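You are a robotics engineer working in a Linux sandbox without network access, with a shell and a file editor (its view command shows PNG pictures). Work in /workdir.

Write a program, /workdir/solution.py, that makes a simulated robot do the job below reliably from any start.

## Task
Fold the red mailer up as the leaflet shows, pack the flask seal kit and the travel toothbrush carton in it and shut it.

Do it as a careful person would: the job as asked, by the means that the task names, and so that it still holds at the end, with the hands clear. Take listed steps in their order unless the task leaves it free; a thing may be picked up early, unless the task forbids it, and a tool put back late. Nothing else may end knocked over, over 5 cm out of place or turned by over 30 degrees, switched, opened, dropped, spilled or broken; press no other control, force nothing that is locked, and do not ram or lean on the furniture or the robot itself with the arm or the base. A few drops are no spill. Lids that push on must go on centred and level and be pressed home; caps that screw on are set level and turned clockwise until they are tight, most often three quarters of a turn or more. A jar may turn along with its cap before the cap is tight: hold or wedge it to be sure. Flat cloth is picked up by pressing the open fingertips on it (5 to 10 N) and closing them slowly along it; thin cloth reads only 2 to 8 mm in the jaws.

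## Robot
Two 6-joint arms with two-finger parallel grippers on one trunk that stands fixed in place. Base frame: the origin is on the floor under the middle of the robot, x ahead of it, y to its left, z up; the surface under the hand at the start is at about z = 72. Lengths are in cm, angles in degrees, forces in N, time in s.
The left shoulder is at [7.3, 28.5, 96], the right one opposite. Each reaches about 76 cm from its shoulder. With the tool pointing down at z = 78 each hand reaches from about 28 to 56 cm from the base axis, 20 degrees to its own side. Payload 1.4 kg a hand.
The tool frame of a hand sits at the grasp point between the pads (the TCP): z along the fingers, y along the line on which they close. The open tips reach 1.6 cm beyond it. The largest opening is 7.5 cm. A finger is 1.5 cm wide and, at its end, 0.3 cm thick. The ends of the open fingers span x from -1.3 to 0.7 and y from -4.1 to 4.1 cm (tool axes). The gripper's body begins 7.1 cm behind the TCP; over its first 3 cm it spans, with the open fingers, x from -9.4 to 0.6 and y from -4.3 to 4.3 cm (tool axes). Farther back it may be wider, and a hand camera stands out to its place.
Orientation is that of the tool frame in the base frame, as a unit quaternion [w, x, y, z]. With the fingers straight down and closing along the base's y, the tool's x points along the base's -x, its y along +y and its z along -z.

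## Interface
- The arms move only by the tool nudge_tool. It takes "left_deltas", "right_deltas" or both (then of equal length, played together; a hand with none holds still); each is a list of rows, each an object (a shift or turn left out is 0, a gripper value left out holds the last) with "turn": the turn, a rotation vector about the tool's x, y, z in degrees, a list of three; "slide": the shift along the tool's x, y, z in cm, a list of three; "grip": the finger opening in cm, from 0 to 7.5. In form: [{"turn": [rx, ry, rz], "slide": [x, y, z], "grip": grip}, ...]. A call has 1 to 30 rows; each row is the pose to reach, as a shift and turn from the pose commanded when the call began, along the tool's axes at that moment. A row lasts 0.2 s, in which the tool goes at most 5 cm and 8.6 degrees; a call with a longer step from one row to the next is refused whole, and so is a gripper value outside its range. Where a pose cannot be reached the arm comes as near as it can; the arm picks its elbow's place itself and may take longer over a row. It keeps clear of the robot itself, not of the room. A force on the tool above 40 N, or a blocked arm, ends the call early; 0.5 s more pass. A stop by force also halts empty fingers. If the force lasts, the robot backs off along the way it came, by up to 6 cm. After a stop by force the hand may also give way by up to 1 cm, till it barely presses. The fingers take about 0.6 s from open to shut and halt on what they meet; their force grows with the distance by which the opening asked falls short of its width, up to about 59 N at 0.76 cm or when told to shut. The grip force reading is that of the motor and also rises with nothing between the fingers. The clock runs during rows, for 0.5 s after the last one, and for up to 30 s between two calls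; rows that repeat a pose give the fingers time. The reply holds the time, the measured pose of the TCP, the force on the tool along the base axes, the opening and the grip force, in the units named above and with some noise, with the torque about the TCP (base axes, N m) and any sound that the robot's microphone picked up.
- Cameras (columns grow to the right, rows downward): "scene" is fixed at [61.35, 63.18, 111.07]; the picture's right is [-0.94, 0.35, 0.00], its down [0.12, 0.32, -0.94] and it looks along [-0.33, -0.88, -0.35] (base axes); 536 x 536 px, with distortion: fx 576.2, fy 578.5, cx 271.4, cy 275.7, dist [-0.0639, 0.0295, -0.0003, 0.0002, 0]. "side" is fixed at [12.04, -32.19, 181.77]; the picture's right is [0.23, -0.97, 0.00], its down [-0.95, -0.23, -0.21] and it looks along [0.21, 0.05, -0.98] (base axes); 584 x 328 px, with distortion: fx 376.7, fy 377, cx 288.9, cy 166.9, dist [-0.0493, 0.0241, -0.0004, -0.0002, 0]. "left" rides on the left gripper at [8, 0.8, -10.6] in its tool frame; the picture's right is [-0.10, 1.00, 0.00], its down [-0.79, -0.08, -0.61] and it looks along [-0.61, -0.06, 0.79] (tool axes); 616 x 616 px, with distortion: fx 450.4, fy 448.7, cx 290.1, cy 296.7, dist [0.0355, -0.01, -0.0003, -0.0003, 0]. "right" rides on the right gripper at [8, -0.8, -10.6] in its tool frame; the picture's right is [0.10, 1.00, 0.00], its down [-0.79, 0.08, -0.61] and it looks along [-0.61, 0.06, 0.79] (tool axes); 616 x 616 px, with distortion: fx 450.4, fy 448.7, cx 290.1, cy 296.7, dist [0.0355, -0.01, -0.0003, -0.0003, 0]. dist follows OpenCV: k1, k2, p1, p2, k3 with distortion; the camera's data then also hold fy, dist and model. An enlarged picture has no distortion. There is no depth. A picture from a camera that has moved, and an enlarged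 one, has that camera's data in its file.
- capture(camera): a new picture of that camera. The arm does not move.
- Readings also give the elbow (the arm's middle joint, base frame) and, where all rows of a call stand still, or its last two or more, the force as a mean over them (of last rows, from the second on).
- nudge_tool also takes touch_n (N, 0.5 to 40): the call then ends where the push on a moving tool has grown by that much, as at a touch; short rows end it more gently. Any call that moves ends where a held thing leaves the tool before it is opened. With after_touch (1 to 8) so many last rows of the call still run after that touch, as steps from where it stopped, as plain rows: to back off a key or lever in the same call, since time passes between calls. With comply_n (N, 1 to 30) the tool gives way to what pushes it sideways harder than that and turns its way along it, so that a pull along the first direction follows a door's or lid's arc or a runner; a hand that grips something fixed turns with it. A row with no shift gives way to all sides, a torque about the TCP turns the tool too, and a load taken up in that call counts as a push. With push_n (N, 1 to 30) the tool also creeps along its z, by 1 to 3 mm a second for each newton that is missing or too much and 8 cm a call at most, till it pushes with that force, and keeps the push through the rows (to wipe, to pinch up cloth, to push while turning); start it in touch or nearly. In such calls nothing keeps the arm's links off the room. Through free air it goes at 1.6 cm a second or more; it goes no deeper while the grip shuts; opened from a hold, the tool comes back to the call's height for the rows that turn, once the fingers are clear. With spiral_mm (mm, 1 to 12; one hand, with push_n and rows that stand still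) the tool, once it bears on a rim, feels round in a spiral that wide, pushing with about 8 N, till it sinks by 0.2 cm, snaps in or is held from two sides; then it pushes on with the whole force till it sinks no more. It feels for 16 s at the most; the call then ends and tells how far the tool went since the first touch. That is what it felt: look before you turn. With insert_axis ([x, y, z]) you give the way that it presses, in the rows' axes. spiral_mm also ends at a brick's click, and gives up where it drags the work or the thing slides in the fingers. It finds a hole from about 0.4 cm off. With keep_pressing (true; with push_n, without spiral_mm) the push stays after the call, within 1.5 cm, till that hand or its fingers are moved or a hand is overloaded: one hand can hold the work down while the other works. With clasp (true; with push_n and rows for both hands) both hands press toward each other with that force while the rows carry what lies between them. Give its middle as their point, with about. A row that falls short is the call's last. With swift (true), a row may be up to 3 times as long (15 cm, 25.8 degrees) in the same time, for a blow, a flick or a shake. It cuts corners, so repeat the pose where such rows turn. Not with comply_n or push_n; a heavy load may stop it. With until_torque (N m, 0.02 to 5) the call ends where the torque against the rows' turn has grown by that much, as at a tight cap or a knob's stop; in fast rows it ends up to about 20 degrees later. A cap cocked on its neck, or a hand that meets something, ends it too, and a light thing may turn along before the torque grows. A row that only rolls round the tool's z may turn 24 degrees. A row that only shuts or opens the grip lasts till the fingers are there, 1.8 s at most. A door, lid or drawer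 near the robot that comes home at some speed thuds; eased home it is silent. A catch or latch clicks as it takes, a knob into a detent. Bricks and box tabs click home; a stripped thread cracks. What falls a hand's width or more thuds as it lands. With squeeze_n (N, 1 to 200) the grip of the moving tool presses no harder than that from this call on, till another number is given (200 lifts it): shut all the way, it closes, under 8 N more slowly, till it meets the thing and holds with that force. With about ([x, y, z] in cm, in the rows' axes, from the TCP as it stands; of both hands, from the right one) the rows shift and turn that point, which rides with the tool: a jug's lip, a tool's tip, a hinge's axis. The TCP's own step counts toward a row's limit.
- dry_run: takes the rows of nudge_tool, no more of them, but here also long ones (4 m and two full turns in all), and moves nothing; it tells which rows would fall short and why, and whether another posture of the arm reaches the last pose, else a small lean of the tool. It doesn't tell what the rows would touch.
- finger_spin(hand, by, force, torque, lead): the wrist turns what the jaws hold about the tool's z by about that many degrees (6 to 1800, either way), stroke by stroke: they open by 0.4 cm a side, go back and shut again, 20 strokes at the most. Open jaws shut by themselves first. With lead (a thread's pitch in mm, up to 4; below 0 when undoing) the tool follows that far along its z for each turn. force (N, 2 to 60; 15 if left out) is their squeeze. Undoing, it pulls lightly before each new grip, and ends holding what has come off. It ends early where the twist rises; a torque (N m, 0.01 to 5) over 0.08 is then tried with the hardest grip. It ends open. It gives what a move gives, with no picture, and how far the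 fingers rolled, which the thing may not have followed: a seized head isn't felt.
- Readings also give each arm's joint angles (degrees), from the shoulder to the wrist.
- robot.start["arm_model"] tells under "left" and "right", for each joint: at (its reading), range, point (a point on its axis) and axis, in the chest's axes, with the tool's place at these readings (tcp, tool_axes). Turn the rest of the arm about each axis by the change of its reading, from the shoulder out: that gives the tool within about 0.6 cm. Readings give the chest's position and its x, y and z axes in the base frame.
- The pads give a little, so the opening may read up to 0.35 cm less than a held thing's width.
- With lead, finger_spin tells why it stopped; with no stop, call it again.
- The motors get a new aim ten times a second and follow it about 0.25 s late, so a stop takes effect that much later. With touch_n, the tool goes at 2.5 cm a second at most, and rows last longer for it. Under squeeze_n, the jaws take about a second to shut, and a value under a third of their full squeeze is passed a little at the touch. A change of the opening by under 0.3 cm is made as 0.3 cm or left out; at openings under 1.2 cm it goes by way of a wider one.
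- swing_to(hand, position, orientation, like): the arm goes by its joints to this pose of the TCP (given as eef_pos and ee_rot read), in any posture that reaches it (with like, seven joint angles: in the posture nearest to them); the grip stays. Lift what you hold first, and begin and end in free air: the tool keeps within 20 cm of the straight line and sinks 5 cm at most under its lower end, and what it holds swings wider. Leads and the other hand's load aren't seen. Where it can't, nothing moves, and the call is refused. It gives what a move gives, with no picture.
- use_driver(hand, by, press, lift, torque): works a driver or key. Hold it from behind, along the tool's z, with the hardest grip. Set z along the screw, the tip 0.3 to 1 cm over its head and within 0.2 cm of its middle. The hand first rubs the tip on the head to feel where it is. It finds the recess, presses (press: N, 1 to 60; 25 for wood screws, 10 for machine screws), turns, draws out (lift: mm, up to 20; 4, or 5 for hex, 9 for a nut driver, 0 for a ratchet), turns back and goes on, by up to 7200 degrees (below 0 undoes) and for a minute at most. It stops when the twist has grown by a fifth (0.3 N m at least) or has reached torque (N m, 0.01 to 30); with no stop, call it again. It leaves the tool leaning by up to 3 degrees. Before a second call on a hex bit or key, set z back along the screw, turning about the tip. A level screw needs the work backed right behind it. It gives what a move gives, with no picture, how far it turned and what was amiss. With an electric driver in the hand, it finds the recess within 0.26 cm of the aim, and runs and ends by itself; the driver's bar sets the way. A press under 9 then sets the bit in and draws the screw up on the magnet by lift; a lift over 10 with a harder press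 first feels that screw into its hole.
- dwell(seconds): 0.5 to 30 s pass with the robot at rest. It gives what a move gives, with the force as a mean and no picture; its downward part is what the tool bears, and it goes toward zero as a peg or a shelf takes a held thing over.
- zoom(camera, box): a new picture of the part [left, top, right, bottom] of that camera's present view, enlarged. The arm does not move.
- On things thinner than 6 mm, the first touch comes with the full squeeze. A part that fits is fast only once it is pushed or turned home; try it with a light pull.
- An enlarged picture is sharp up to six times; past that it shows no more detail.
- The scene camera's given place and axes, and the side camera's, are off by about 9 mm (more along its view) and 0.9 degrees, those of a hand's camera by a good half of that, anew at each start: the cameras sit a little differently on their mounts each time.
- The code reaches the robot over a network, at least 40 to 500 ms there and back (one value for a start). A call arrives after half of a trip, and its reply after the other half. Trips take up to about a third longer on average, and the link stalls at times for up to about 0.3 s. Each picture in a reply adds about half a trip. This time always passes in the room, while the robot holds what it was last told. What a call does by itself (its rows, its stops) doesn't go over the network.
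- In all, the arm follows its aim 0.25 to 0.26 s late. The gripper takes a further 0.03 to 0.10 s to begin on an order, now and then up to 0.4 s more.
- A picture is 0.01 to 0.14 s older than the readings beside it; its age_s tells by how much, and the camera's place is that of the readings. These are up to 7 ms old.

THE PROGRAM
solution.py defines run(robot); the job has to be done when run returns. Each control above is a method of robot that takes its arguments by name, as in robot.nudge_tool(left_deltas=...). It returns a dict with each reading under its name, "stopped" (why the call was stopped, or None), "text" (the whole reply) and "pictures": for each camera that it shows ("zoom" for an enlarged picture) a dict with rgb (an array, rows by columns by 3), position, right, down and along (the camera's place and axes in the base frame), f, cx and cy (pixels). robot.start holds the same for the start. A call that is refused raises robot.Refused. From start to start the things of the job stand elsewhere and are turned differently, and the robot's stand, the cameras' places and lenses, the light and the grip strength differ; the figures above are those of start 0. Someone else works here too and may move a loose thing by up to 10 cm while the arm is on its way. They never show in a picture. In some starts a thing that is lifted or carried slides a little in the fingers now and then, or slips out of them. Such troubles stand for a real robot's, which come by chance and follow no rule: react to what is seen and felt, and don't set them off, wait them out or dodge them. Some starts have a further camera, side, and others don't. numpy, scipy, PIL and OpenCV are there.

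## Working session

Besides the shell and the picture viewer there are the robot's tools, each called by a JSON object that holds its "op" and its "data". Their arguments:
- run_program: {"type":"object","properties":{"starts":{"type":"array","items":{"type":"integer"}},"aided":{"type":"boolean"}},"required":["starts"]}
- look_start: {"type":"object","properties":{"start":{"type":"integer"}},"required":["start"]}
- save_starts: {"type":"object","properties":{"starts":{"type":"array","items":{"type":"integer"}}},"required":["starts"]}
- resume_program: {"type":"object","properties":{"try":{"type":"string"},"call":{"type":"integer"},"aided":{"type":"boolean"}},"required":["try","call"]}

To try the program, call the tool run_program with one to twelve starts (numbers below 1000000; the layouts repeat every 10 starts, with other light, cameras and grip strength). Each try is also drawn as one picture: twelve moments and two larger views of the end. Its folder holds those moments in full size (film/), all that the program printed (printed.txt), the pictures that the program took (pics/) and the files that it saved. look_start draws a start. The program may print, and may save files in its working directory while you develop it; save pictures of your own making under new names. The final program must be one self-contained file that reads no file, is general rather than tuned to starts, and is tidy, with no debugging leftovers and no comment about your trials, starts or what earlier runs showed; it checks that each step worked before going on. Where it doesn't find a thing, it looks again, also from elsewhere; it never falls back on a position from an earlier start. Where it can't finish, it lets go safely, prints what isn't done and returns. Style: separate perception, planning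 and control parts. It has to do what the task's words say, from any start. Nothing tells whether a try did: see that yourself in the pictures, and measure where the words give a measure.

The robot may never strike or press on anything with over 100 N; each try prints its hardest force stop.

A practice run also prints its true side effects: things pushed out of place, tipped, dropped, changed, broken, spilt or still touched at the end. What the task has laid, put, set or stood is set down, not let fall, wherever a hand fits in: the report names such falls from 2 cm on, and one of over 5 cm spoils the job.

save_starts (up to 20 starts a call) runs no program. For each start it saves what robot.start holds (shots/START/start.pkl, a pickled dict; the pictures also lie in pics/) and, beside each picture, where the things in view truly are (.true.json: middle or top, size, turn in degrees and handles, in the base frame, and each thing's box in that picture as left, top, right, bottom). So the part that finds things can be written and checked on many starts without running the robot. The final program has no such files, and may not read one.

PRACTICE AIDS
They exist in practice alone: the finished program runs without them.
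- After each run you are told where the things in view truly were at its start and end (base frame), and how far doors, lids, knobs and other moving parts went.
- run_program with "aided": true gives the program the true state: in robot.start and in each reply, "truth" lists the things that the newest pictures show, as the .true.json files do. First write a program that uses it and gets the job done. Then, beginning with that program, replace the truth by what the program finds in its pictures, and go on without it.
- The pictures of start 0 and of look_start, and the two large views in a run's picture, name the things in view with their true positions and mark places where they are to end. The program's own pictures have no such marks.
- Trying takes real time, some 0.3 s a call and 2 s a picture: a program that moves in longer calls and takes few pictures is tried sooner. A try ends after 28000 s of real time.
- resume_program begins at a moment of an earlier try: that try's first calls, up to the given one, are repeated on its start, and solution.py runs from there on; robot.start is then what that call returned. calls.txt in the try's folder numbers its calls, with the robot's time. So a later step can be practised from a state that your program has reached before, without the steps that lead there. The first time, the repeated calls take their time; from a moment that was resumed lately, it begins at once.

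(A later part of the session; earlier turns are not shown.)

View /tmp/m_scene.png

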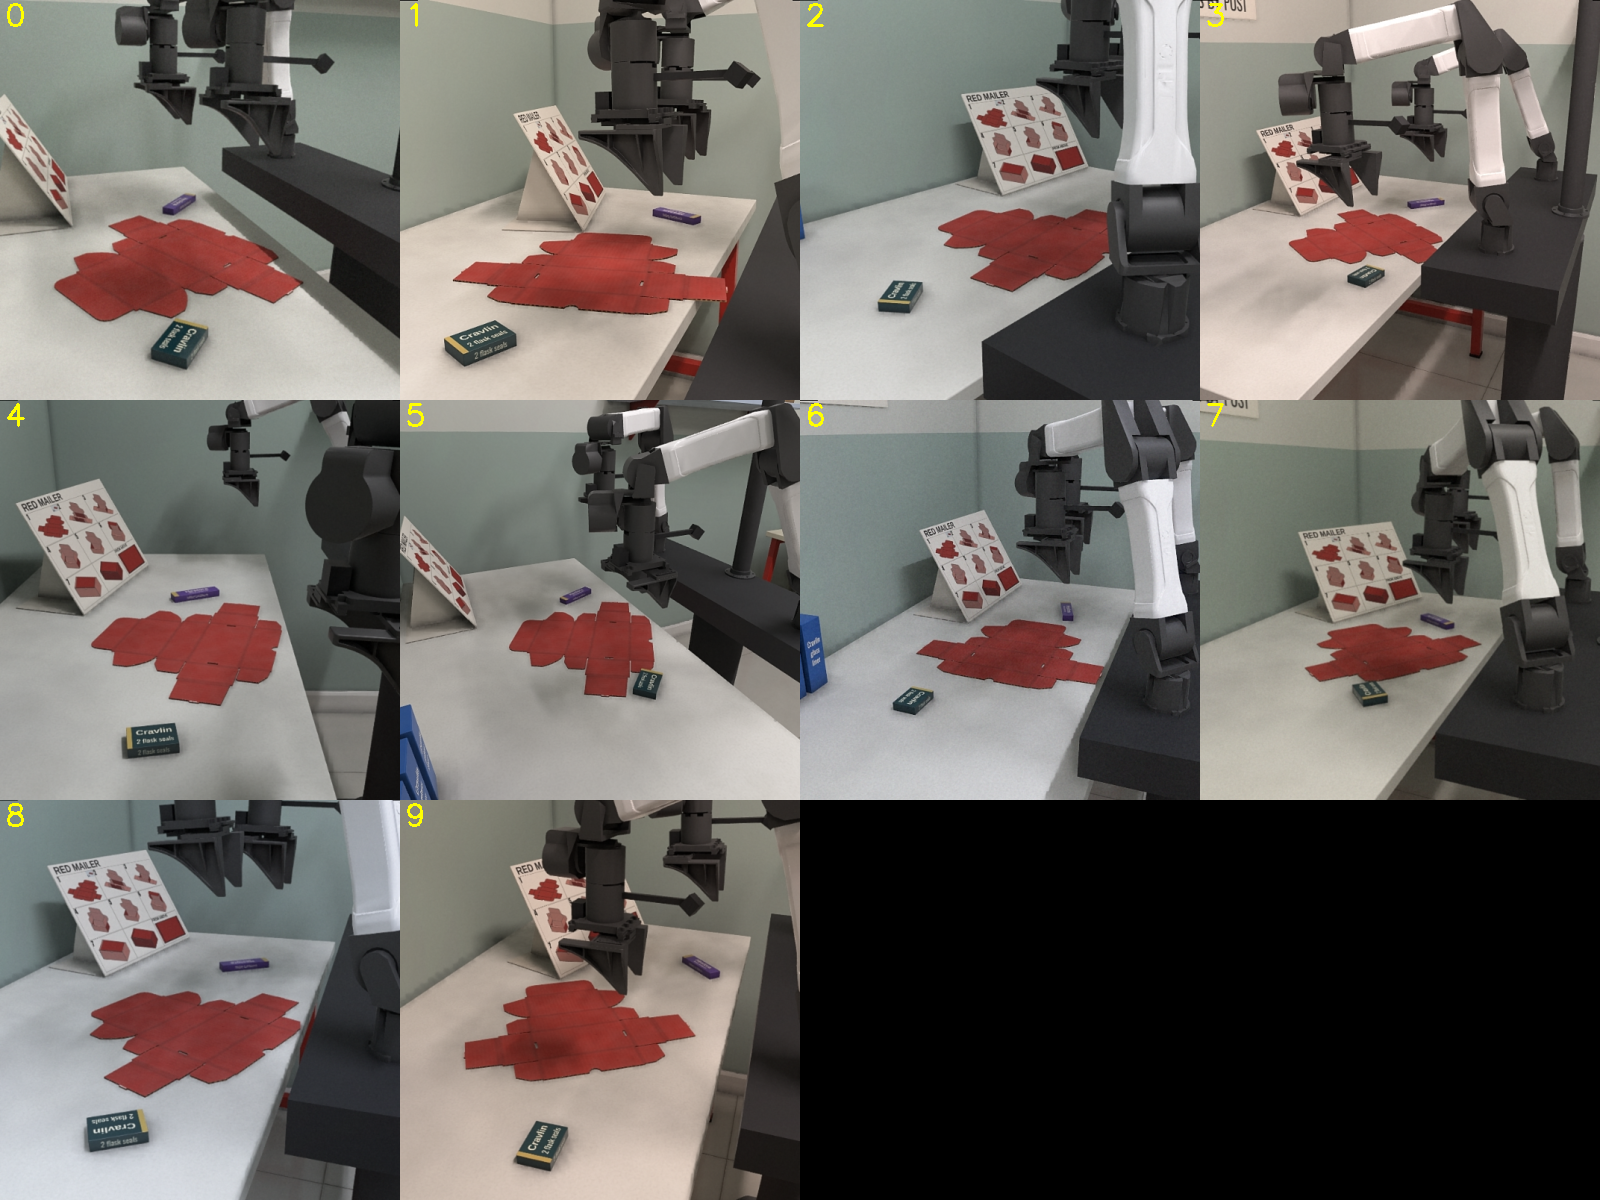

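View /tmp/m_side.png

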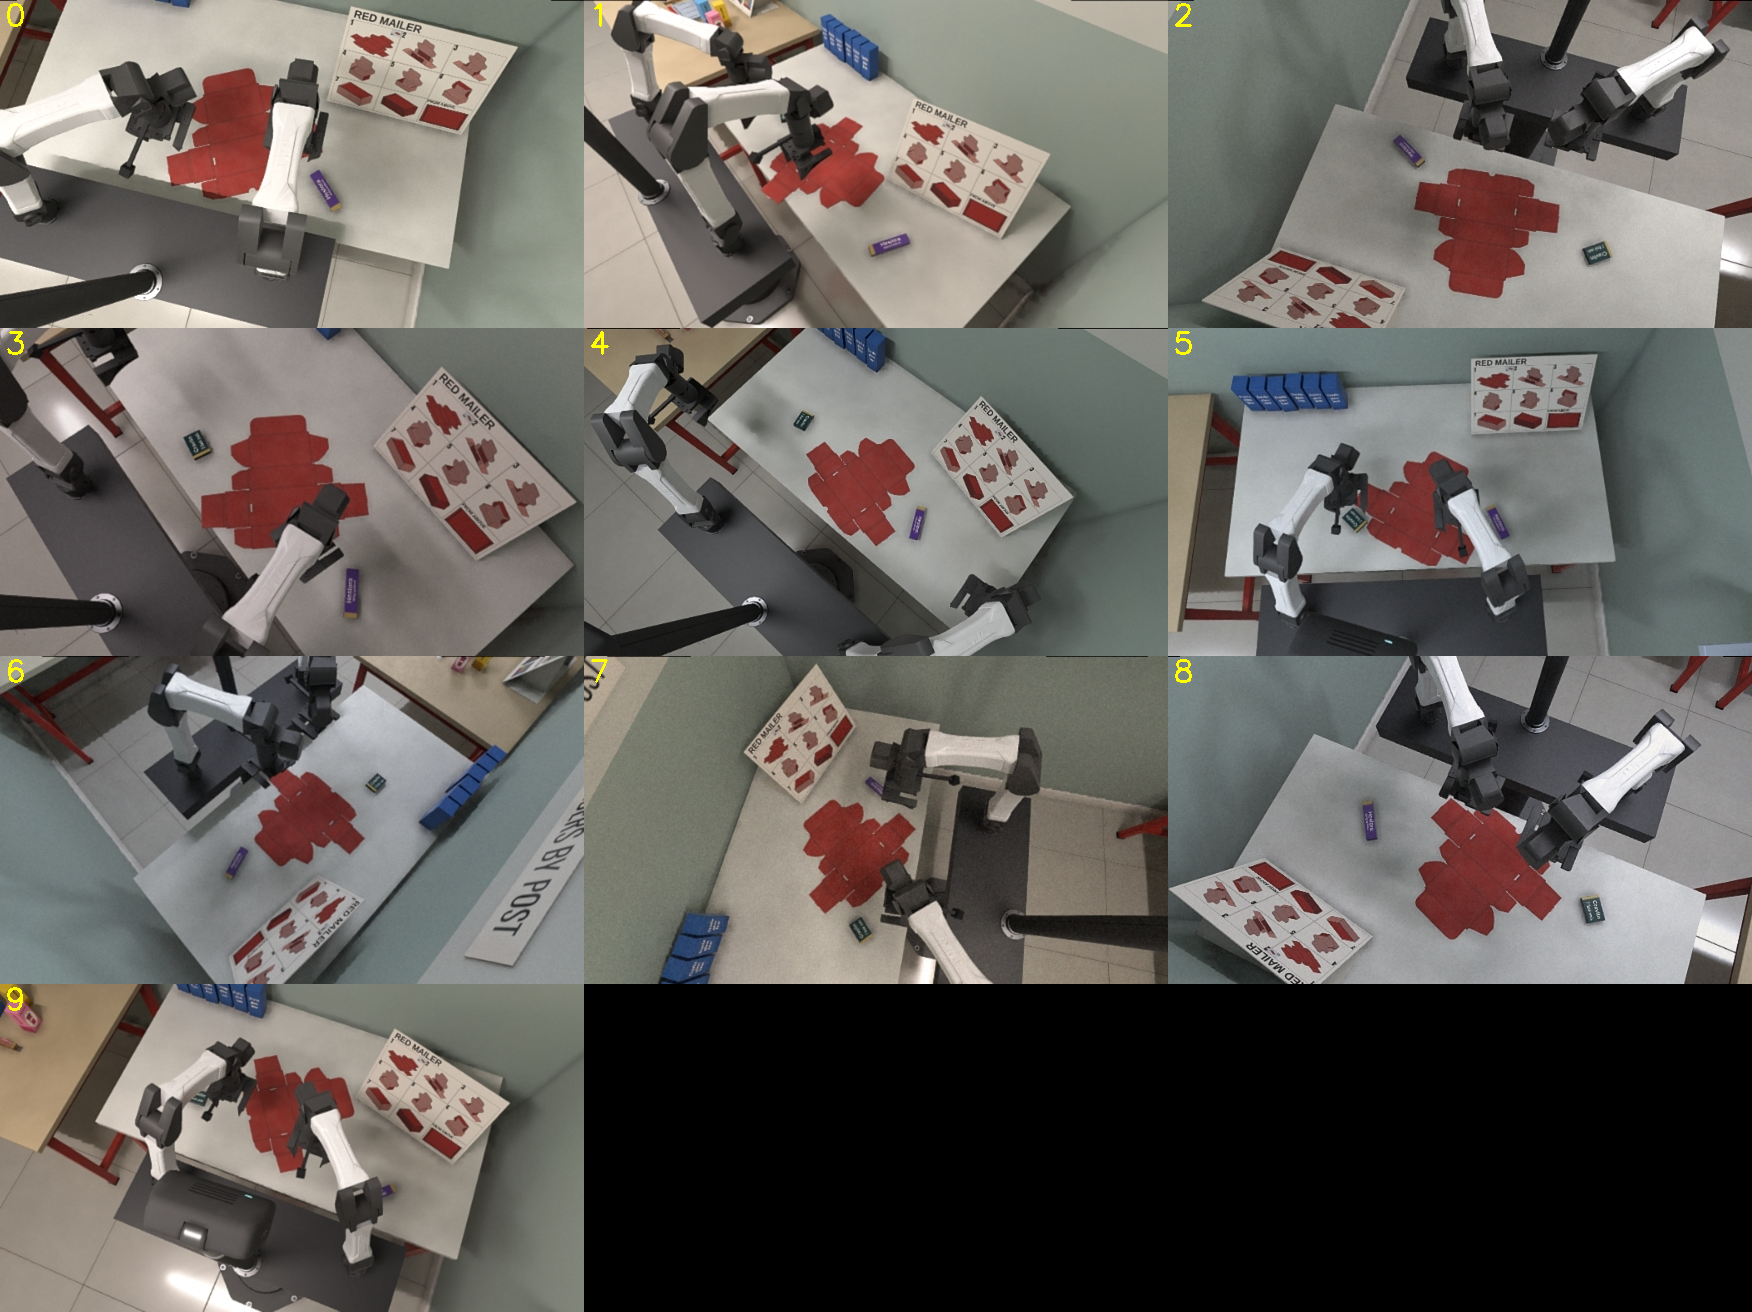

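```bash
cd /workdir; cat > solution.py <<'E'
import cv2, numpy as np, json
def run(robot):
    print(json.dumps(robot.start.get('truth'),default=str))
    print([m for m in dir(robot) if not m.startswith('_')])
    for cam,box in [('side',[345,60,500,215]),('side',[380,65,450,135]),('side',[415,90,495,170]),('side',[345,115,425,195]),('side',[385,135,465,215]),('side',[215,95,345,225]),('scene',[10,100,210,300]),('scene',[110,250,400,430])]:
        r=robot.zoom(camera=cam,box=box)
        print(r['text'], {k:(v if k!='rgb' else v.shape) for k,v in r['pictures']['zoom'].items()})
E
```

```text
(no output)
```

{"op": "run_program", "data": {"starts": [4], "aided": true}}

```text
start 4: the program ran to its end; ended at 1 s after 8 calls; force stops 0; side effects: none; picture: runs/002_start4/film.png
truly, at the start (base frame, cm): red mailer middle [45.6, 6.1, 72.1], turned -102.0 degrees; flask seal kit middle [56.2, 40.2, 72.9], turned -168.0 degrees; red mailer inside top [46.0, 6.0, 72.3], turned -102.0 degrees; travel toothbrush carton middle [52.6, -21.5, 72.9], turned -156.0 degrees; red mailer right inner wall middle [41.3, -13.3, 72.1], turned to -0.0 degrees (shut 90.0, open 0.0); red mailer right wall top middle [42.0, -10.0, 72.1], turned to -0.0 degrees (shut 90.0, open 0.0); red mailer left inner wall middle [49.9, 25.5, 72.1], turned to -0.0 degrees (shut 90.0, open 0.0)
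truly, at the end (base frame, cm): red mailer middle [45.6, 6.1, 72.1], turned -102.0 degrees; flask seal kit middle [56.2, 40.2, 72.9], turned -168.0 degrees; red mailer inside top [46.0, 6.0, 72.3], turned -102.0 degrees; travel toothbrush carton middle [52.6, -21.5, 72.9], turned -156.0 degrees; red mailer right inner wall middle [41.3, -13.3, 72.1], turned to -0.0 degrees (shut 90.0, open 0.0); red mailer right wall top middle [42.0, -10.0, 72.1], turned to -0.0 degrees (shut 90.0, open 0.0); red mailer left inner wall middle [49.9, 25.5, 72.1], turned to -0.0 degrees (shut 90.0, open 0.0)
truly, parts that move: red mailer right inner wall turns from 90 (shut) to 0 (open) degrees: -0 at the start, -0 to -0 on the way, -0 at the end; red mailer right wall top turns from 90 (shut) to 0 (open) degrees: -0 at the start, -0 to -0 on the way, -0 at the end; red mailer left inner wall turns from 90 (shut) to 0 (open) degrees: -0 at the start, -0 to -0 on the way, -0 at the end
, 22.5, 72.1], "now": -0.0, "shut_open": [90.0, 0.0]}]
['Refused', 'start']
2.07 times; it has an f, cx and cy of its own {'position': array([ 27.47, -21.2 , 184.62]), 'right': array([ 0.6473, -0.7622,  0.    ]), 'down': array([-0.7364, -0.6254, -0.2582]), 'along': array([ 0.1968,  0.1671, -0.9661]), 'f': 624.8, 'cx': 10.6, 'cy': 225.6, 'age_s': 0.077, 'rgb': (327, 584, 3)}
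4.58 times; it has an f, cx and cy of its own {'position': array([ 27.47, -21.2 , 184.62]), 'right': array([ 0.6473, -0.7622,  0.    ]), 'down': array([-0.7364, -0.6254, -0.2582]), 'along': array([ 0.1968,  0.1671, -0.9661]), 'f': 1384.2, 'cx': -293.3, 'cy': 474.0, 'age_s': 0.081, 'rgb': (327, 584, 3)}
4.01 times; it has an f, cx and cy of its own {'position': array([ 27.47, -21.2 , 184.62]), 'right': array([ 0.6473, -0.7622,  0.    ]), 'down': array([-0.7364, -0.6254, -0.2582]), 'along': array([ 0.1968,  0.1671, -0.9661]), 'f': 1212.4, 'cx': -385.7, 'cy': 314.4, 'age_s': 0.084, 'rgb': (327, 584, 3)}
4.06 times; it has an f, cx and cy of its own {'position': array([ 27.47, -21.2 , 184.62]), 'right': array([ 0.6473, -0.7622,  0.    ]), 'down': array([-0.7364, -0.6254, -0.2582]), 'along': array([ 0.1968,  0.1671, -0.9661]), 'f': 1225.0, 'cx': -101.0, 'cy': 212.2, 'age_s': 0.077, 'rgb': (327, 584, 3)}
4.03 times; it has an f, cx and cy of its own {'position': array([ 27.47, -21.2 , 184.62]), 'right': array([ 0.6473, -0.7622,  0.    ]), 'down': array([-0.7364, -0.6254, -0.2582]), 'along': array([ 0.1968,  0.1671, -0.9661]), 'f': 1217.4, 'cx': -263.5, 'cy': 130.0, 'age_s': 0.09, 'rgb': (327, 584, 3)}
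2.51 times; it has an f, cx and cy of its own {'position': array([ 27.47, -21.2 , 184.62]), 'right': array([ 0.6473, -0.7622,  0.    ]), 'down': array([-0.7364, -0.6254, -0.2582]), 'along': array([ 0.1968,  0.1671, -0.9661]), 'f': 756.8, 'cx': 314.3, 'cy': 181.0, 'age_s': 0.084, 'rgb': (327, 584, 3)}
2.63 times; it has an f, cx and cy of its own {'position': array([ 46.81, 101.78, 118.1 ]), 'right': array([-0.9989, -0.0465,  0.    ]), 'down': array([-0.0173,  0.3714, -0.9283]), 'along': array([ 0.0432, -0.9273, -0.3718]), 'f': 1773.7, 'cx': 697.7, 'cy': 469.2, 'age_s': 0.088, 'rgb': (536, 536, 3)}
1.84 times; it has an f, cx and cy of its own {'position': array([ 46.81, 101.78, 118.1 ]), 'right': array([-0.9989, -0.0465,  0.    ]), 'down': array([-0.0173,  0.3714, -0.9283]), 'along': array([ 0.0432, -0.9273, -0.3718]), 'f': 1236.6, 'cx': 298.4, 'cy': 149.3, 'age_s': 0.092, 'rgb': (536, 536, 3)}
```

```bash
cd /workdir; ls -R runs/002_start4; head -c 6000 runs/002_start4/printed.txt; cat runs/002_start4/calls.txt; python3 -c "
import cv2,glob,numpy as np
fs=sorted(glob.glob('runs/002_start4/pics/*zoom*.png'))
ims=[cv2.imread(f) for f in fs[:6]]
cv2.imwrite('/tmp/a.png',np.vstack([np.hstack(ims[i:i+2]) for i in (0,2,4)]))
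cv2.imwrite('/tmp/b.png',np.hstack([cv2.imread(f) for f in fs[6:]]))
"
```

```text
runs/002_start4:
calls.txt
film
film.png
pics
printed.txt
solution.py

runs/002_start4/film:
00_0s.png
01_0s.png
02_0s.png
03_0s.png
04_0s.png
05_0s.png
06_1s.png
07_1s.png
08_1s.png
09_1s.png
10_1s.png
11_1s.png

runs/002_start4/pics:
000_left.json
000_left.png
000_right.json
000_right.png
000_scene.json
000_scene.png
000_side.json
000_side.png
001_zoom.json
001_zoom.png
002_zoom.json
002_zoom.png
003_zoom.json
003_zoom.png
004_zoom.json
004_zoom.png
005_zoom.json
005_zoom.png
006_zoom.json
006_zoom.png
007_zoom.json
007_zoom.png
008_zoom.json
008_zoom.png
[{"name": "red mailer", "centre": [45.6, 6.1, 72.1], "size": [19.6, 10.3, 0.3], "yaw": -102.0, "tilt": 0, "foot_top_z": [72.0, 72.3]}, {"name": "flask seal kit", "centre": [56.2, 40.2, 72.9], "size": [7.5, 5.2, 1.8], "yaw": -168.0, "tilt": 0, "foot_top_z": [72.0, 73.8]}, {"name": "red mailer inside", "top": [46.0, 6.0, 72.3], "size": [15.2, 7.6], "yaw": -102.0}, {"name": "travel toothbrush carton", "centre": [52.6, -21.5, 72.9], "size": [12.5, 3.2, 1.8], "yaw": -156.0, "tilt": 0, "foot_top_z": [72.0, 73.8]}, {"name": "red mailer right inner wall", "centre": [41.3, -13.3, 72.1], "handles": [[40.8, -15.6, 72.1]], "moves": "turns", "axis": [-0.98, 0.22, 0.0], "pivot": [42.0, -10.3, 72.1], "now": -0.0, "shut_open": [90.0, 0.0]}, {"name": "red mailer right wall top", "centre": [42.0, -10.0, 72.1], "moves": "turns", "axis": [-0.98, 0.22, 0.0], "pivot": [42.1, -9.6, 72.1], "now": -0.0, "shut_open": [90.0, 0.0]}, {"name": "red mailer left inner wall", "centre": [49.9, 25.5, 72.1], "handles": [[50.4, 27.8, 72.1]], "moves": "turns", "axis": [0.98, -0.22, 0.0], "pivot": [49.2, 22.5, 72.1], "now": -0.0, "shut_open": [90.0, 0.0]}]
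['Refused', 'start']
2.07 times; it has an f, cx and cy of its own {'position': array([ 27.47, -21.2 , 184.62]), 'right': array([ 0.6473, -0.7622,  0.    ]), 'down': array([-0.7364, -0.6254, -0.2582]), 'along': array([ 0.1968,  0.1671, -0.9661]), 'f': 624.8, 'cx': 10.6, 'cy': 225.6, 'age_s': 0.077, 'rgb': (327, 584, 3)}
4.58 times; it has an f, cx and cy of its own {'position': array([ 27.47, -21.2 , 184.62]), 'right': array([ 0.6473, -0.7622,  0.    ]), 'down': array([-0.7364, -0.6254, -0.2582]), 'along': array([ 0.1968,  0.1671, -0.9661]), 'f': 1384.2, 'cx': -293.3, 'cy': 474.0, 'age_s': 0.081, 'rgb': (327, 584, 3)}
4.01 times; it has an f, cx and cy of its own {'position': array([ 27.47, -21.2 , 184.62]), 'right': array([ 0.6473, -0.7622,  0.    ]), 'down': array([-0.7364, -0.6254, -0.2582]), 'along': array([ 0.1968,  0.1671, -0.9661]), 'f': 1212.4, 'cx': -385.7, 'cy': 314.4, 'age_s': 0.084, 'rgb': (327, 584, 3)}
4.06 times; it has an f, cx and cy of its own {'position': array([ 27.47, -21.2 , 184.62]), 'right': array([ 0.6473, -0.7622,  0.    ]), 'down': array([-0.7364, -0.6254, -0.2582]), 'along': array([ 0.1968,  0.1671, -0.9661]), 'f': 1225.0, 'cx': -101.0, 'cy': 212.2, 'age_s': 0.077, 'rgb': (327, 584, 3)}
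4.03 times; it has an f, cx and cy of its own {'position': array([ 27.47, -21.2 , 184.62]), 'right': array([ 0.6473, -0.7622,  0.    ]), 'down': array([-0.7364, -0.6254, -0.2582]), 'along': array([ 0.1968,  0.1671, -0.9661]), 'f': 1217.4, 'cx': -263.5, 'cy': 130.0, 'age_s': 0.09, 'rgb': (327, 584, 3)}
2.51 times; it has an f, cx and cy of its own {'position': array([ 27.47, -21.2 , 184.62]), 'right': array([ 0.6473, -0.7622,  0.    ]), 'down': array([-0.7364, -0.6254, -0.2582]), 'along': array([ 0.1968,  0.1671, -0.9661]), 'f': 756.8, 'cx': 314.3, 'cy': 181.0, 'age_s': 0.084, 'rgb': (327, 584, 3)}
2.63 times; it has an f, cx and cy of its own {'position': array([ 46.81, 101.78, 118.1 ]), 'right': array([-0.9989, -0.0465,  0.    ]), 'down': array([-0.0173,  0.3714, -0.9283]), 'along': array([ 0.0432, -0.9273, -0.3718]), 'f': 1773.7, 'cx': 697.7, 'cy': 469.2, 'age_s': 0.088, 'rgb': (536, 536, 3)}
1.84 times; it has an f, cx and cy of its own {'position': array([ 46.81, 101.78, 118.1 ]), 'right': array([-0.9989, -0.0465,  0.    ]), 'down': array([-0.0173,  0.3714, -0.9283]), 'along': array([ 0.0432, -0.9273, -0.3718]), 'f': 1236.6, 'cx': 298.4, 'cy': 149.3, 'age_s': 0.092, 'rgb': (536, 536, 3)}
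1 0.1 s zoom
2 0.1 s zoom
3 0.2 s zoom
4 0.3 s zoom
5 0.3 s zoom
6 0.4 s zoom
7 0.5 s zoom
8 0.5 s zoom
```

View /tmp/a.png

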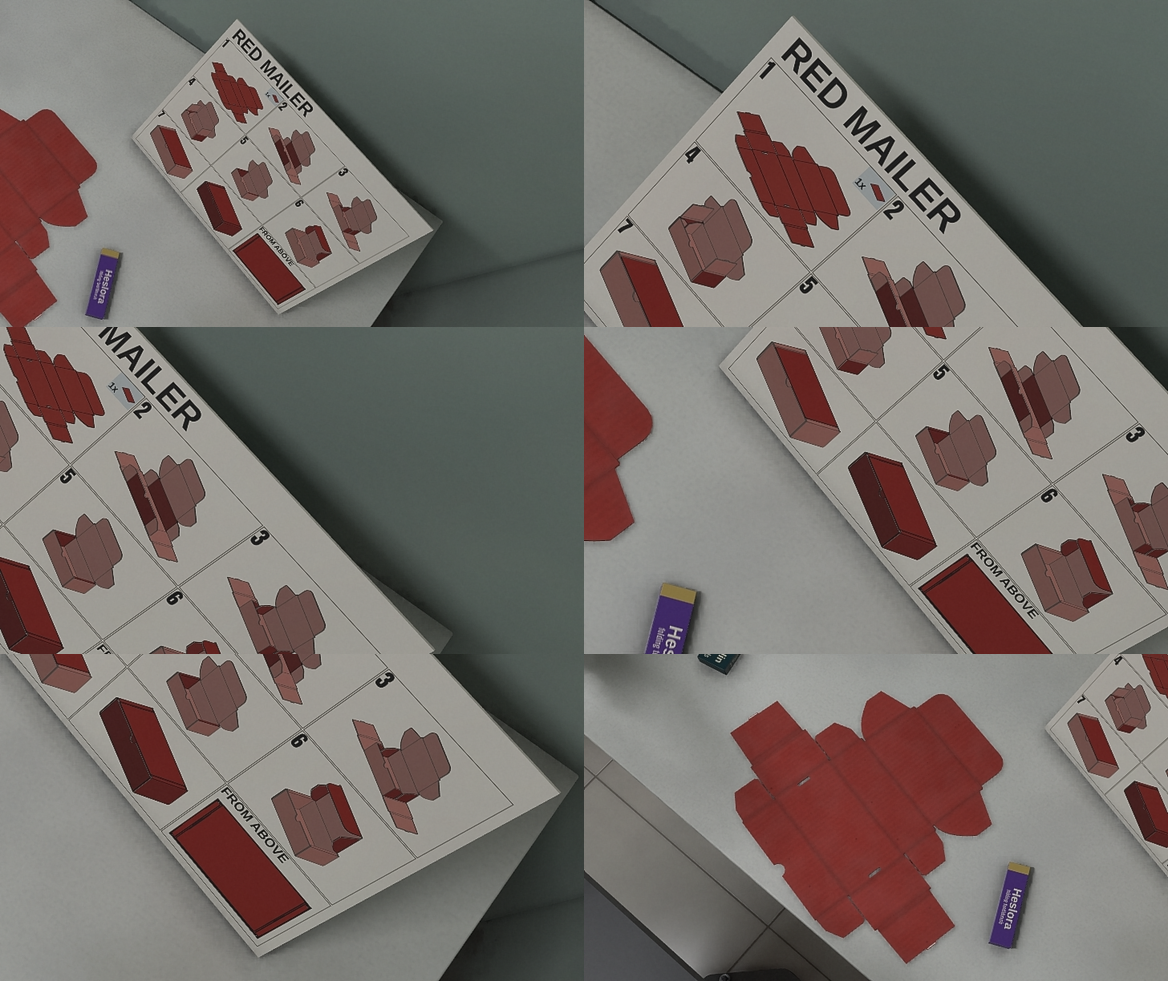

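View /tmp/b.png

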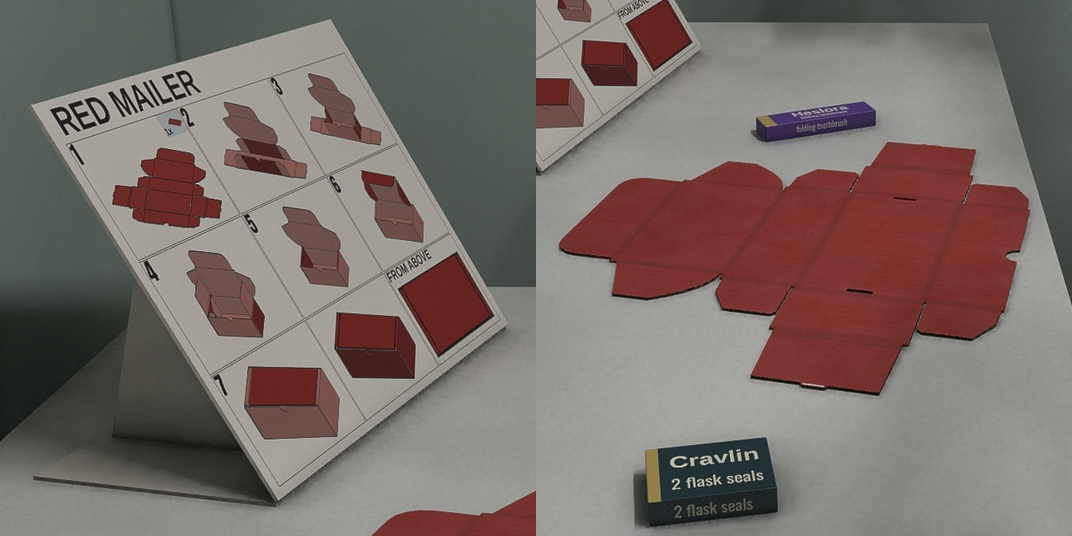

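```bash
mkdir -p /workdir/dev && cd /workdir; cat > dev/base0.py <<'E'
import cv2, numpy as np, json, time, pickle
from scipy.spatial.transform import Rotation as Rot
def q2R(q): return Rot.from_quat([q[1],q[2],q[3],q[0]]).as_matrix()
def R2q(R):
    x,y,z,w=Rot.from_matrix(R).as_quat(); return [float(w),float(x),float(y),float(z)]
def rot(ax,deg):
    ax=np.asarray(ax,float); return Rot.from_rotvec(ax/np.linalg.norm(ax)*np.radians(deg)).as_matrix()
DOWN=np.diag([-1.,1,-1])
E
cat dev/base0.py > solution.py; cat >> solution.py <<'E'
def run(robot):
    t=time.time()
    for box in [[200,95,360,225]]+[[x,y,x+96,y+54] for x in (205,270) for y in (100,142,184)]:
        r=robot.zoom(camera='side',box=box)
    print('zoom',time.time()-t); t=time.time()
    r=robot.swing_to(hand='left',position=[42,30,92],orientation=R2q(DOWN))
    print(r['text'],list(r['pictures']),list(r),time.time()-t); t=time.time()
    r=robot.nudge_tool(left_deltas=[{'slide':[0,-2*i,0]} for i in range(1,11)])
    print(r['text'],list(r['pictures']),time.time()-t); t=time.time()
    r=robot.dwell(seconds=2)
    print(r['text'],list(r['pictures']),time.time()-t); t=time.time()
    r=robot.capture(camera='left')
    print(r['text'],list(r['pictures']),list(r),time.time()-t); t=time.time()
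    print(r.get('truth'))
    r=robot.dry_run(left_deltas=[{'slide':[0,-2*i,0]} for i in range(1,31)])
    print(r)
    r=robot.nudge_tool(left_deltas=[{'slide':[0,0,1*i],'grip':0} for i in range(1,26)],touch_n=3)
    print(r['text'],list(r['pictures']),time.time()-t); t=time.time()
    r=robot.dwell(seconds=2)
    print(r['text'],list(r['pictures']),time.time()-t); t=time.time()
    r=robot.capture(camera='left')
    r=robot.zoom(camera='scene',box=[150,170,400,420])
    r=robot.nudge_tool(left_deltas=[{'slide':[0,0,-1*i]} for i in range(1,4)])
    print(r['text'],list(r['pictures']),time.time()-t); t=time.time()
    r=robot.capture(camera='left')
E
```

```text
(no output)
```

{"op": "run_program", "data": {"starts": [4], "aided": true}}

```text
start 4: the program ran to its end; ended at 12 s after 18 calls; force stops 0; side effects: none; picture: runs/003_start4/film.png
truly, at the start (base frame, cm): red mailer middle [45.6, 6.1, 72.1], turned -102.0 degrees; flask seal kit middle [56.2, 40.2, 72.9], turned -168.0 degrees; red mailer inside top [46.0, 6.0, 72.3], turned -102.0 degrees; travel toothbrush carton middle [52.6, -21.5, 72.9], turned -156.0 degrees; red mailer right inner wall middle [41.3, -13.3, 72.1], turned to -0.0 degrees (shut 90.0, open 0.0); red mailer right wall top middle [42.0, -10.0, 72.1], turned to -0.0 degrees (shut 90.0, open 0.0); red mailer left inner wall middle [49.9, 25.5, 72.1], turned to -0.0 degrees (shut 90.0, open 0.0)
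truly, at the end (base frame, cm): red mailer middle [45.6, 6.1, 72.1], turned -102.0 degrees; flask seal kit middle [56.2, 40.2, 72.9], turned -168.0 degrees; red mailer inside top [46.0, 6.0, 72.3], turned -102.0 degrees; travel toothbrush carton middle [52.6, -21.5, 72.9], turned -156.0 degrees; red mailer front wall middle [37.5, 7.9, 72.1], turned to 0.0 degrees (shut 90.0, open 0.0); red mailer left front ear middle [40.2, 19.4, 72.1], turned to -0.0 degrees (shut 90.0, open 0.0); red mailer left outer wall middle [48.4, 18.8, 72.1], turned to -0.0 degrees (shut 90.0, open 0.0); red mailer back wall middle [53.7, 4.3, 72.1], turned to -0.0 degrees (shut 90.0, open 0.0); red mailer right front ear middle [35.1, -3.6, 72.1], turned to -0.0 degrees (shut 90.0, open 0.0); red mailer left wall top middle [49.1, 22.2, 72.1], turned to -0.0 degrees (shut 90.0, open 0.0); red mailer right outer wall middle [42.8, -6.6, 72.1], turned to -0.0 degrees (shut 90.0, open 0.0); red mailer left back ear middle [56.1, 15.8, 72.1], turned to 0.0 degrees (shut 90.0, open 0.0); red mailer left inner wall middle [49.9, 25.5, 72.1], turned to -0.0 degrees (shut 90.0, open 0.0); red mailer right back ear middle [51.0, -7.1, 72.1], turned to 0.0 degrees (shut 90.0, open 0.0); red mailer right wall top middle [42.0, -10.0, 72.1], turned to -0.0 degrees (shut 90.0, open 0.0); red mailer lid middle [61.6, 2.6, 72.1], turned to -0.0 degrees (shut 90.0, open 0.0)
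truly, parts that move: red mailer right inner wall turns from 90 (shut) to 0 (open) degrees: -0 at the start, -0 to -0 on the way, -0 at the end; red mailer right wall top turns from 90 (shut) to 0 (open) degrees: -0 at the start, -0 to -0 on the way, -0 at the end; red mailer left inner wall turns from 90 (shut) to 0 (open) degrees: -0 at the start, -0 to -0 on the way, -0 at the end; red mailer left wall top turns from 90 (shut) to 0 (open) degrees: -0 at the start, -0 to -0 on the way, -0 at the end; red mailer left front ear turns from 90 (shut) to 0 (open) degrees: -0 at the start, -0 to -0 on the way, -0 at the end; red mailer left outer wall turns from 90 (shut) to 0 (open) degrees: -0 at the start, -0 to -0 on the way, -0 at the end; red mailer left back ear turns from 90 (shut) to 0 (open) degrees: 0 at the start, 0 to 0 on the way, 0 at the end; red mailer front wall turns from 90 (shut) to 0 (open) degrees: 0 at the start, 0 to 0 on the way, 0 at the end
res': {}}
t: 7.9
left_eef_pos: [41.95, 9.89, 92.13]
left_ee_rot: [0.002, 0.0, 1.0, -0.005]
left_wrist_force: [-0.2, 0.3, 0.5]
left_moment: [0.03, 0.05, -0.03]
left_grip_width: 0.0
left_finger_force: 40.4
left_joint angles: [26.3, 42.2, 0.0, 60.2, 77.2, 89.5, 26.3]
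left_elbow: [23.7, 21.29, 115.61]
right_eef_pos: [35.91, -48.52, 93.19]
right_ee_rot: [0.003, 0.001, 1.0, -0.01]
right_wrist_force: [-0.2, -0.7, -0.9]
right_moment: [0.0, 0.01, -0.02]
right_grip_width: 7.5
right_finger_force: 0.0
right_joint angles: [-28.0, 25.9, 0.0, 83.6, 69.6, 90.9, -27.9]
right_elbow: [18.0, -36.41, 119.69]
left joints allow a turn about the tool's z of: [150.0, -90.0]
chest position: [-0.0, -0.01, 96.0]
chest axes: [[1.0, 0.0, 0.0], [0.0, 1.0, 0.0], [0.0, 0.0, 1.0]]
stopped in row 1 (left hand): the force on the tool changed by as much as was asked; the commanded pose now lies on the row's line, as far along as the tool got [] 0.737891674041748
t: 10.4
left_eef_pos: [42.05, 9.92, 92.28]
left_ee_rot: [0.002, 0.0, 1.0, -0.004]
left_wrist_force: [-0.8, 0.1, 0.7]
left_mean force: [-0.41, 0.31, -0.01]
left_moment: [-0.02, 0.02, 0.0]
left_grip_width: 0.0
left_finger_force: 39.8
left_joint angles: [26.3, 42.4, 0.0, 59.5, 77.8, 89.7, 26.3]
left_elbow: [23.71, 21.21, 115.5]
right_eef_pos: [35.91, -48.51, 93.19]
right_ee_rot: [0.003, 0.001, 1.0, -0.01]
right_wrist_force: [-0.2, -0.8, 0.3]
right_mean force: [-0.15, 0.18, -0.02]
right_moment: [-0.02, -0.02, -0.04]
right_grip_width: 7.5
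right_finger_force: 0.1
right_joint angles: [-28.0, 25.9, 0.0, 83.6, 69.6, 90.9, -27.9]
right_elbow: [18.0, -36.41, 119.69]
chest position: [-0.0, -0.01, 96.0]
chest axes: [[1.0, 0.0, 0.0], [0.0, 1.0, 0.0], [0.0, 0.0, 1.0]] [] 1.2720904350280762
t: 11.7
left_eef_pos: [41.95, 10.0, 95.13]
left_ee_rot: [-0.001, 0.0, 1.0, -0.003]
left_wrist_force: [-9.0, 4.9, -3.6]
left_moment: [-0.05, -0.05, 0.0]
left_grip_width: 0.0
left_finger_force: 40.0
left_joint angles: [26.2, 43.3, 0.0, 51.4, 85.2, 89.7, 26.2]
left_elbow: [23.99, 21.1, 115.18]
right_eef_pos: [35.91, -48.51, 93.19]
right_ee_rot: [0.003, 0.001, 1.0, -0.01]
right_wrist_force: [-0.1, -1.0, 0.6]
right_moment: [-0.02, 0.01, -0.04]
right_grip_width: 7.5
right_finger_force: 0.0
right_joint angles: [-28.0, 25.9, 0.0, 83.6, 69.6, 90.9, -27.9]
right_elbow: [18.0, -36.41, 119.69]
left joints allow a turn about the tool's z of: [150.0, -90.0]
chest position: [-0.0, -0.01, 96.0]
chest axes: [[1.0, 0.0, 0.0], [0.0, 1.0, 0.0], [0.0, 0.0, 1.0]] [] 1.5744051933288574
```

```bash
cd /workdir; grep -v "^right_\|^chest\|elbow" runs/003_start4/printed.txt | cut -c1-700 | head -64; cat runs/003_start4/calls.txt | tail -12; ls runs/003_start4/pics | grep png
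```

```text
zoom 2.8005130290985107
t: 1.8
left_eef_pos: [42.19, 29.99, 92.22]
left_ee_rot: [0.007, 0.003, 1.0, 0.0]
left_wrist_force: [-3.0, 0.4, -1.1]
left_moment: [0.0, -0.04, -0.12]
left_grip_width: 7.5
left_finger_force: 0.0
left_joint angles: [0.0, 29.9, 0.0, 79.7, 69.6, 90.0, -0.2]
t: 4.3
left_eef_pos: [41.93, 9.92, 92.11]
left_ee_rot: [0.0, 0.0, 1.0, -0.004]
left_wrist_force: [-10.1, 7.1, -3.1]
left_moment: [-0.14, -0.06, -0.09]
left_grip_width: 7.5
left_finger_force: 0.1
left_joint angles: [26.3, 42.2, 0.0, 60.2, 77.3, 89.5, 26.3]
left joints allow a turn about the tool's z of: [150.0, -90.0]
t: 6.9
left_eef_pos: [41.98, 9.92, 92.16]
left_ee_rot: [0.002, 0.0, 1.0, -0.005]
left_wrist_force: [-1.6, 0.9, -0.8]
left_mean force: [-2.69, 1.66, -0.77]
left_moment: [-0.06, -0.03, -0.04]
left_grip_width: 7.5
left_finger_force: 0.0
left_joint angles: [26.3, 42.2, 0.0, 60.1, 77.3, 89.5, 26.3]
taken ['left'] ['stopped', 'text', 'taken', 'truth', 'pictures'] 0.788529634475708
[{'name': 'red mailer', 'centre': [45.6, 6.1, 72.1], 'size': [19.6, 10.3, 0.3], 'yaw': -102.0, 'tilt': 0, 'foot_top_z': [72.0, 72.3]}, {'name': 'flask seal kit', 'centre': [56.2, 40.2, 72.9], 'size': [7.5, 5.2, 1.8], 'yaw': -168.0, 'tilt': 0, 'foot_top_z': [72.0, 73.8]}, {'name': 'red mailer inside', 'top': [46.0, 6.0, 72.3], 'size': [15.2, 7.6], 'yaw': -102.0}, {'name': 'travel toothbrush carton', 'centre': [52.6, -21.5, 72.9], 'size': [12.5, 3.2, 1.8], 'yaw': -156.0, 'tilt': 0, 'foot_top_z': [72.0, 73.8]}, {'name': 'red mailer front wall', 'centre': [37.5, 7.9, 72.1], 'moves': 'turns', 'axis': [0.22, 0.98, 0.0], 'pivot': [40.6, 7.2, 72.1], 'now': 0.0, 'shut_open': [90.0, 0.0]}, {'name': 'r
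{'stopped': None, 'text': 'left hand would fall short: row 4, 5, 6, 7, 8, 9, 10, 11, 12, 13, 14, 15, 16, 17, 18, 19, 20, 21, 22, 23, 24, 25, 26, 27, 28, 29, 30 (row 4: joint 4 at its end (1 is at the shoulder); short by 0.8 cm and 0.0 degrees; no clear posture reaches the last pose from here)', 'left hand would fall short': 'row 4, 5, 6, 7, 8, 9, 10, 11, 12, 13, 14, 15, 16, 17, 18, 19, 20, 21, 22, 23, 24, 25, 26, 27, 28, 29, 30 (row 4: joint 4 at its end (1 is at the shoulder); short by 0.8 cm and 0.0 degrees; no clear posture reaches the last pose from here)', 'truth': [{'name': 'red mailer', 'centre': [45.6, 6.1, 72.1], 'size': [19.6, 10.3, 0.3], 'yaw': -102.0, 'tilt': 0, 'foot_top_z': [72
t: 7.9
left_eef_pos: [41.95, 9.89, 92.13]
left_ee_rot: [0.002, 0.0, 1.0, -0.005]
left_wrist_force: [-0.2, 0.3, 0.5]
left_moment: [0.03, 0.05, -0.03]
left_grip_width: 0.0
left_finger_force: 40.4
left_joint angles: [26.3, 42.2, 0.0, 60.2, 77.2, 89.5, 26.3]
left joints allow a turn about the tool's z of: [150.0, -90.0]
stopped in row 1 (left hand): the force on the tool changed by as much as was asked; the commanded pose now lies on the row's line, as far along as the tool got [] 0.737891674041748
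t: 10.4
left_eef_pos: [42.05, 9.92, 92.28]
left_ee_rot: [0.002, 0.0, 1.0, -0.004]
left_wrist_force: [-0.8, 0.1, 0.7]
left_mean force: [-0.41, 0.31, -0.01]
left_moment: [-0.02, 0.02, 0.0]
left_grip_width: 0.0
left_finger_force: 39.8
left_joint angles: [26.3, 42.4, 0.0, 59.5, 77.8, 89.7, 26.3]
t: 11.7
left_eef_pos: [41.95, 10.0, 95.13]
left_ee_rot: [-0.001, 0.0, 1.0, -0.003]
left_wrist_force: [-9.0, 4.9, -3.6]
left_moment: [-0.05, -0.05, 0.0]
left_grip_width: 0.0
left_finger_force: 40.0
left_joint angles: [26.2, 43.3, 0.0, 51.4, 85.2, 89.7, 26.2]
left joints allow a turn about the tool's z of: [150.0, -90.0]
7 0.5 s zoom
8 1.8 s swing_to
9 4.3 s nudge_tool
10 6.9 s dwell
11 6.9 s capture
12 7.0 s dry_run
13 7.9 s nudge_tool
14 10.4 s dwell
15 10.4 s capture
16 10.5 s zoom
17 11.7 s nudge_tool
18 11.8 s capture
000_left.png
000_right.png
000_scene.png
000_side.png
001_zoom.png
002_zoom.png
003_zoom.png
004_zoom.png
005_zoom.png
006_zoom.png
007_zoom.png
012_left.png
016_left.png
017_zoom.png
019_left.png
```

```bash
cd /workdir; python3 -c "
import cv2,numpy as np
p='runs/003_start4/pics/'
a=cv2.imread(p+'012_left.png');b=cv2.imread(p+'016_left.png');c=cv2.resize(cv2.imread(p+'017_zoom.png'),(616,616))
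cv2.imwrite('/tmp/a.png',np.hstack([a,b,c]))
"
cat > dev/cam.py <<'E'
import numpy as np, cv2, json
def load(path):
    c=json.load(open(path.replace('.png','.json')))
    c['rgb']=cv2.imread(path)[:,:,::-1].copy()
    for k in ('position','right','down','along'): c[k]=np.array(c[k],float)
    return c
def proj(c,P):
    R=np.array([c['right'],c['down'],c['along']])
    q=(np.asarray(P,float)-c['position'])@R.T
    x=q[...,0]/q[...,2]; y=q[...,1]/q[...,2]
    if 'dist' in c:
        k1,k2,p1,p2,k3=c['dist']; r2=x*x+y*y; f=1+k1*r2+k2*r2*r2+k3*r2**3
        x,y=x*f+2*p1*x*y+p2*(r2+2*x*x), y*f+p1*(r2+2*y*y)+2*p2*x*y
    return np.stack([c['f']*x+c['cx'],c.get('fy',c['f'])*y+c['cy']],-1)
def rectify(c,ctr,yaw,z,ur,vr,s):
    u=np.arange(ur[0],ur[1],1/s); v=np.arange(vr[1],vr[0],-1/s)
    U,V=np.meshgrid(u,v); a=np.radians(yaw)
    P=np.stack([ctr[0]+U*np.cos(a)-V*np.sin(a),ctr[1]+U*np.sin(a)+V*np.cos(a),U*0+z],-1)
    px=proj(c,P).astype(np.float32)
    return cv2.remap(c['rgb'],px[...,0],px[...,1],cv2.INTER_CUBIC)
E
python3 -c "
import sys; sys.path.insert(0,'dev')
from cam import *
p='runs/003_start4/pics/'
out=None
for i in range(1,8):
    c=load(p+'%03d_zoom.png'%i)
    im=rectify(c,(45.6,6.1),-102.4,72.25,(-26,26),(-14,30),26)
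    c['rgb']=np.full_like(c['rgb'],255); m=rectify(c,(45.6,6.1),-102.4,72.25,(-26,26),(-14,30),26)[...,0]==255
    if out is None: out=im
    else: out[m]=im[m]
out=np.clip(out*1.5,0,255).astype(np.uint8)
cv2.imwrite('/tmp/b.png',out[:,:,::-1])
"
```

```text
(no output)
```

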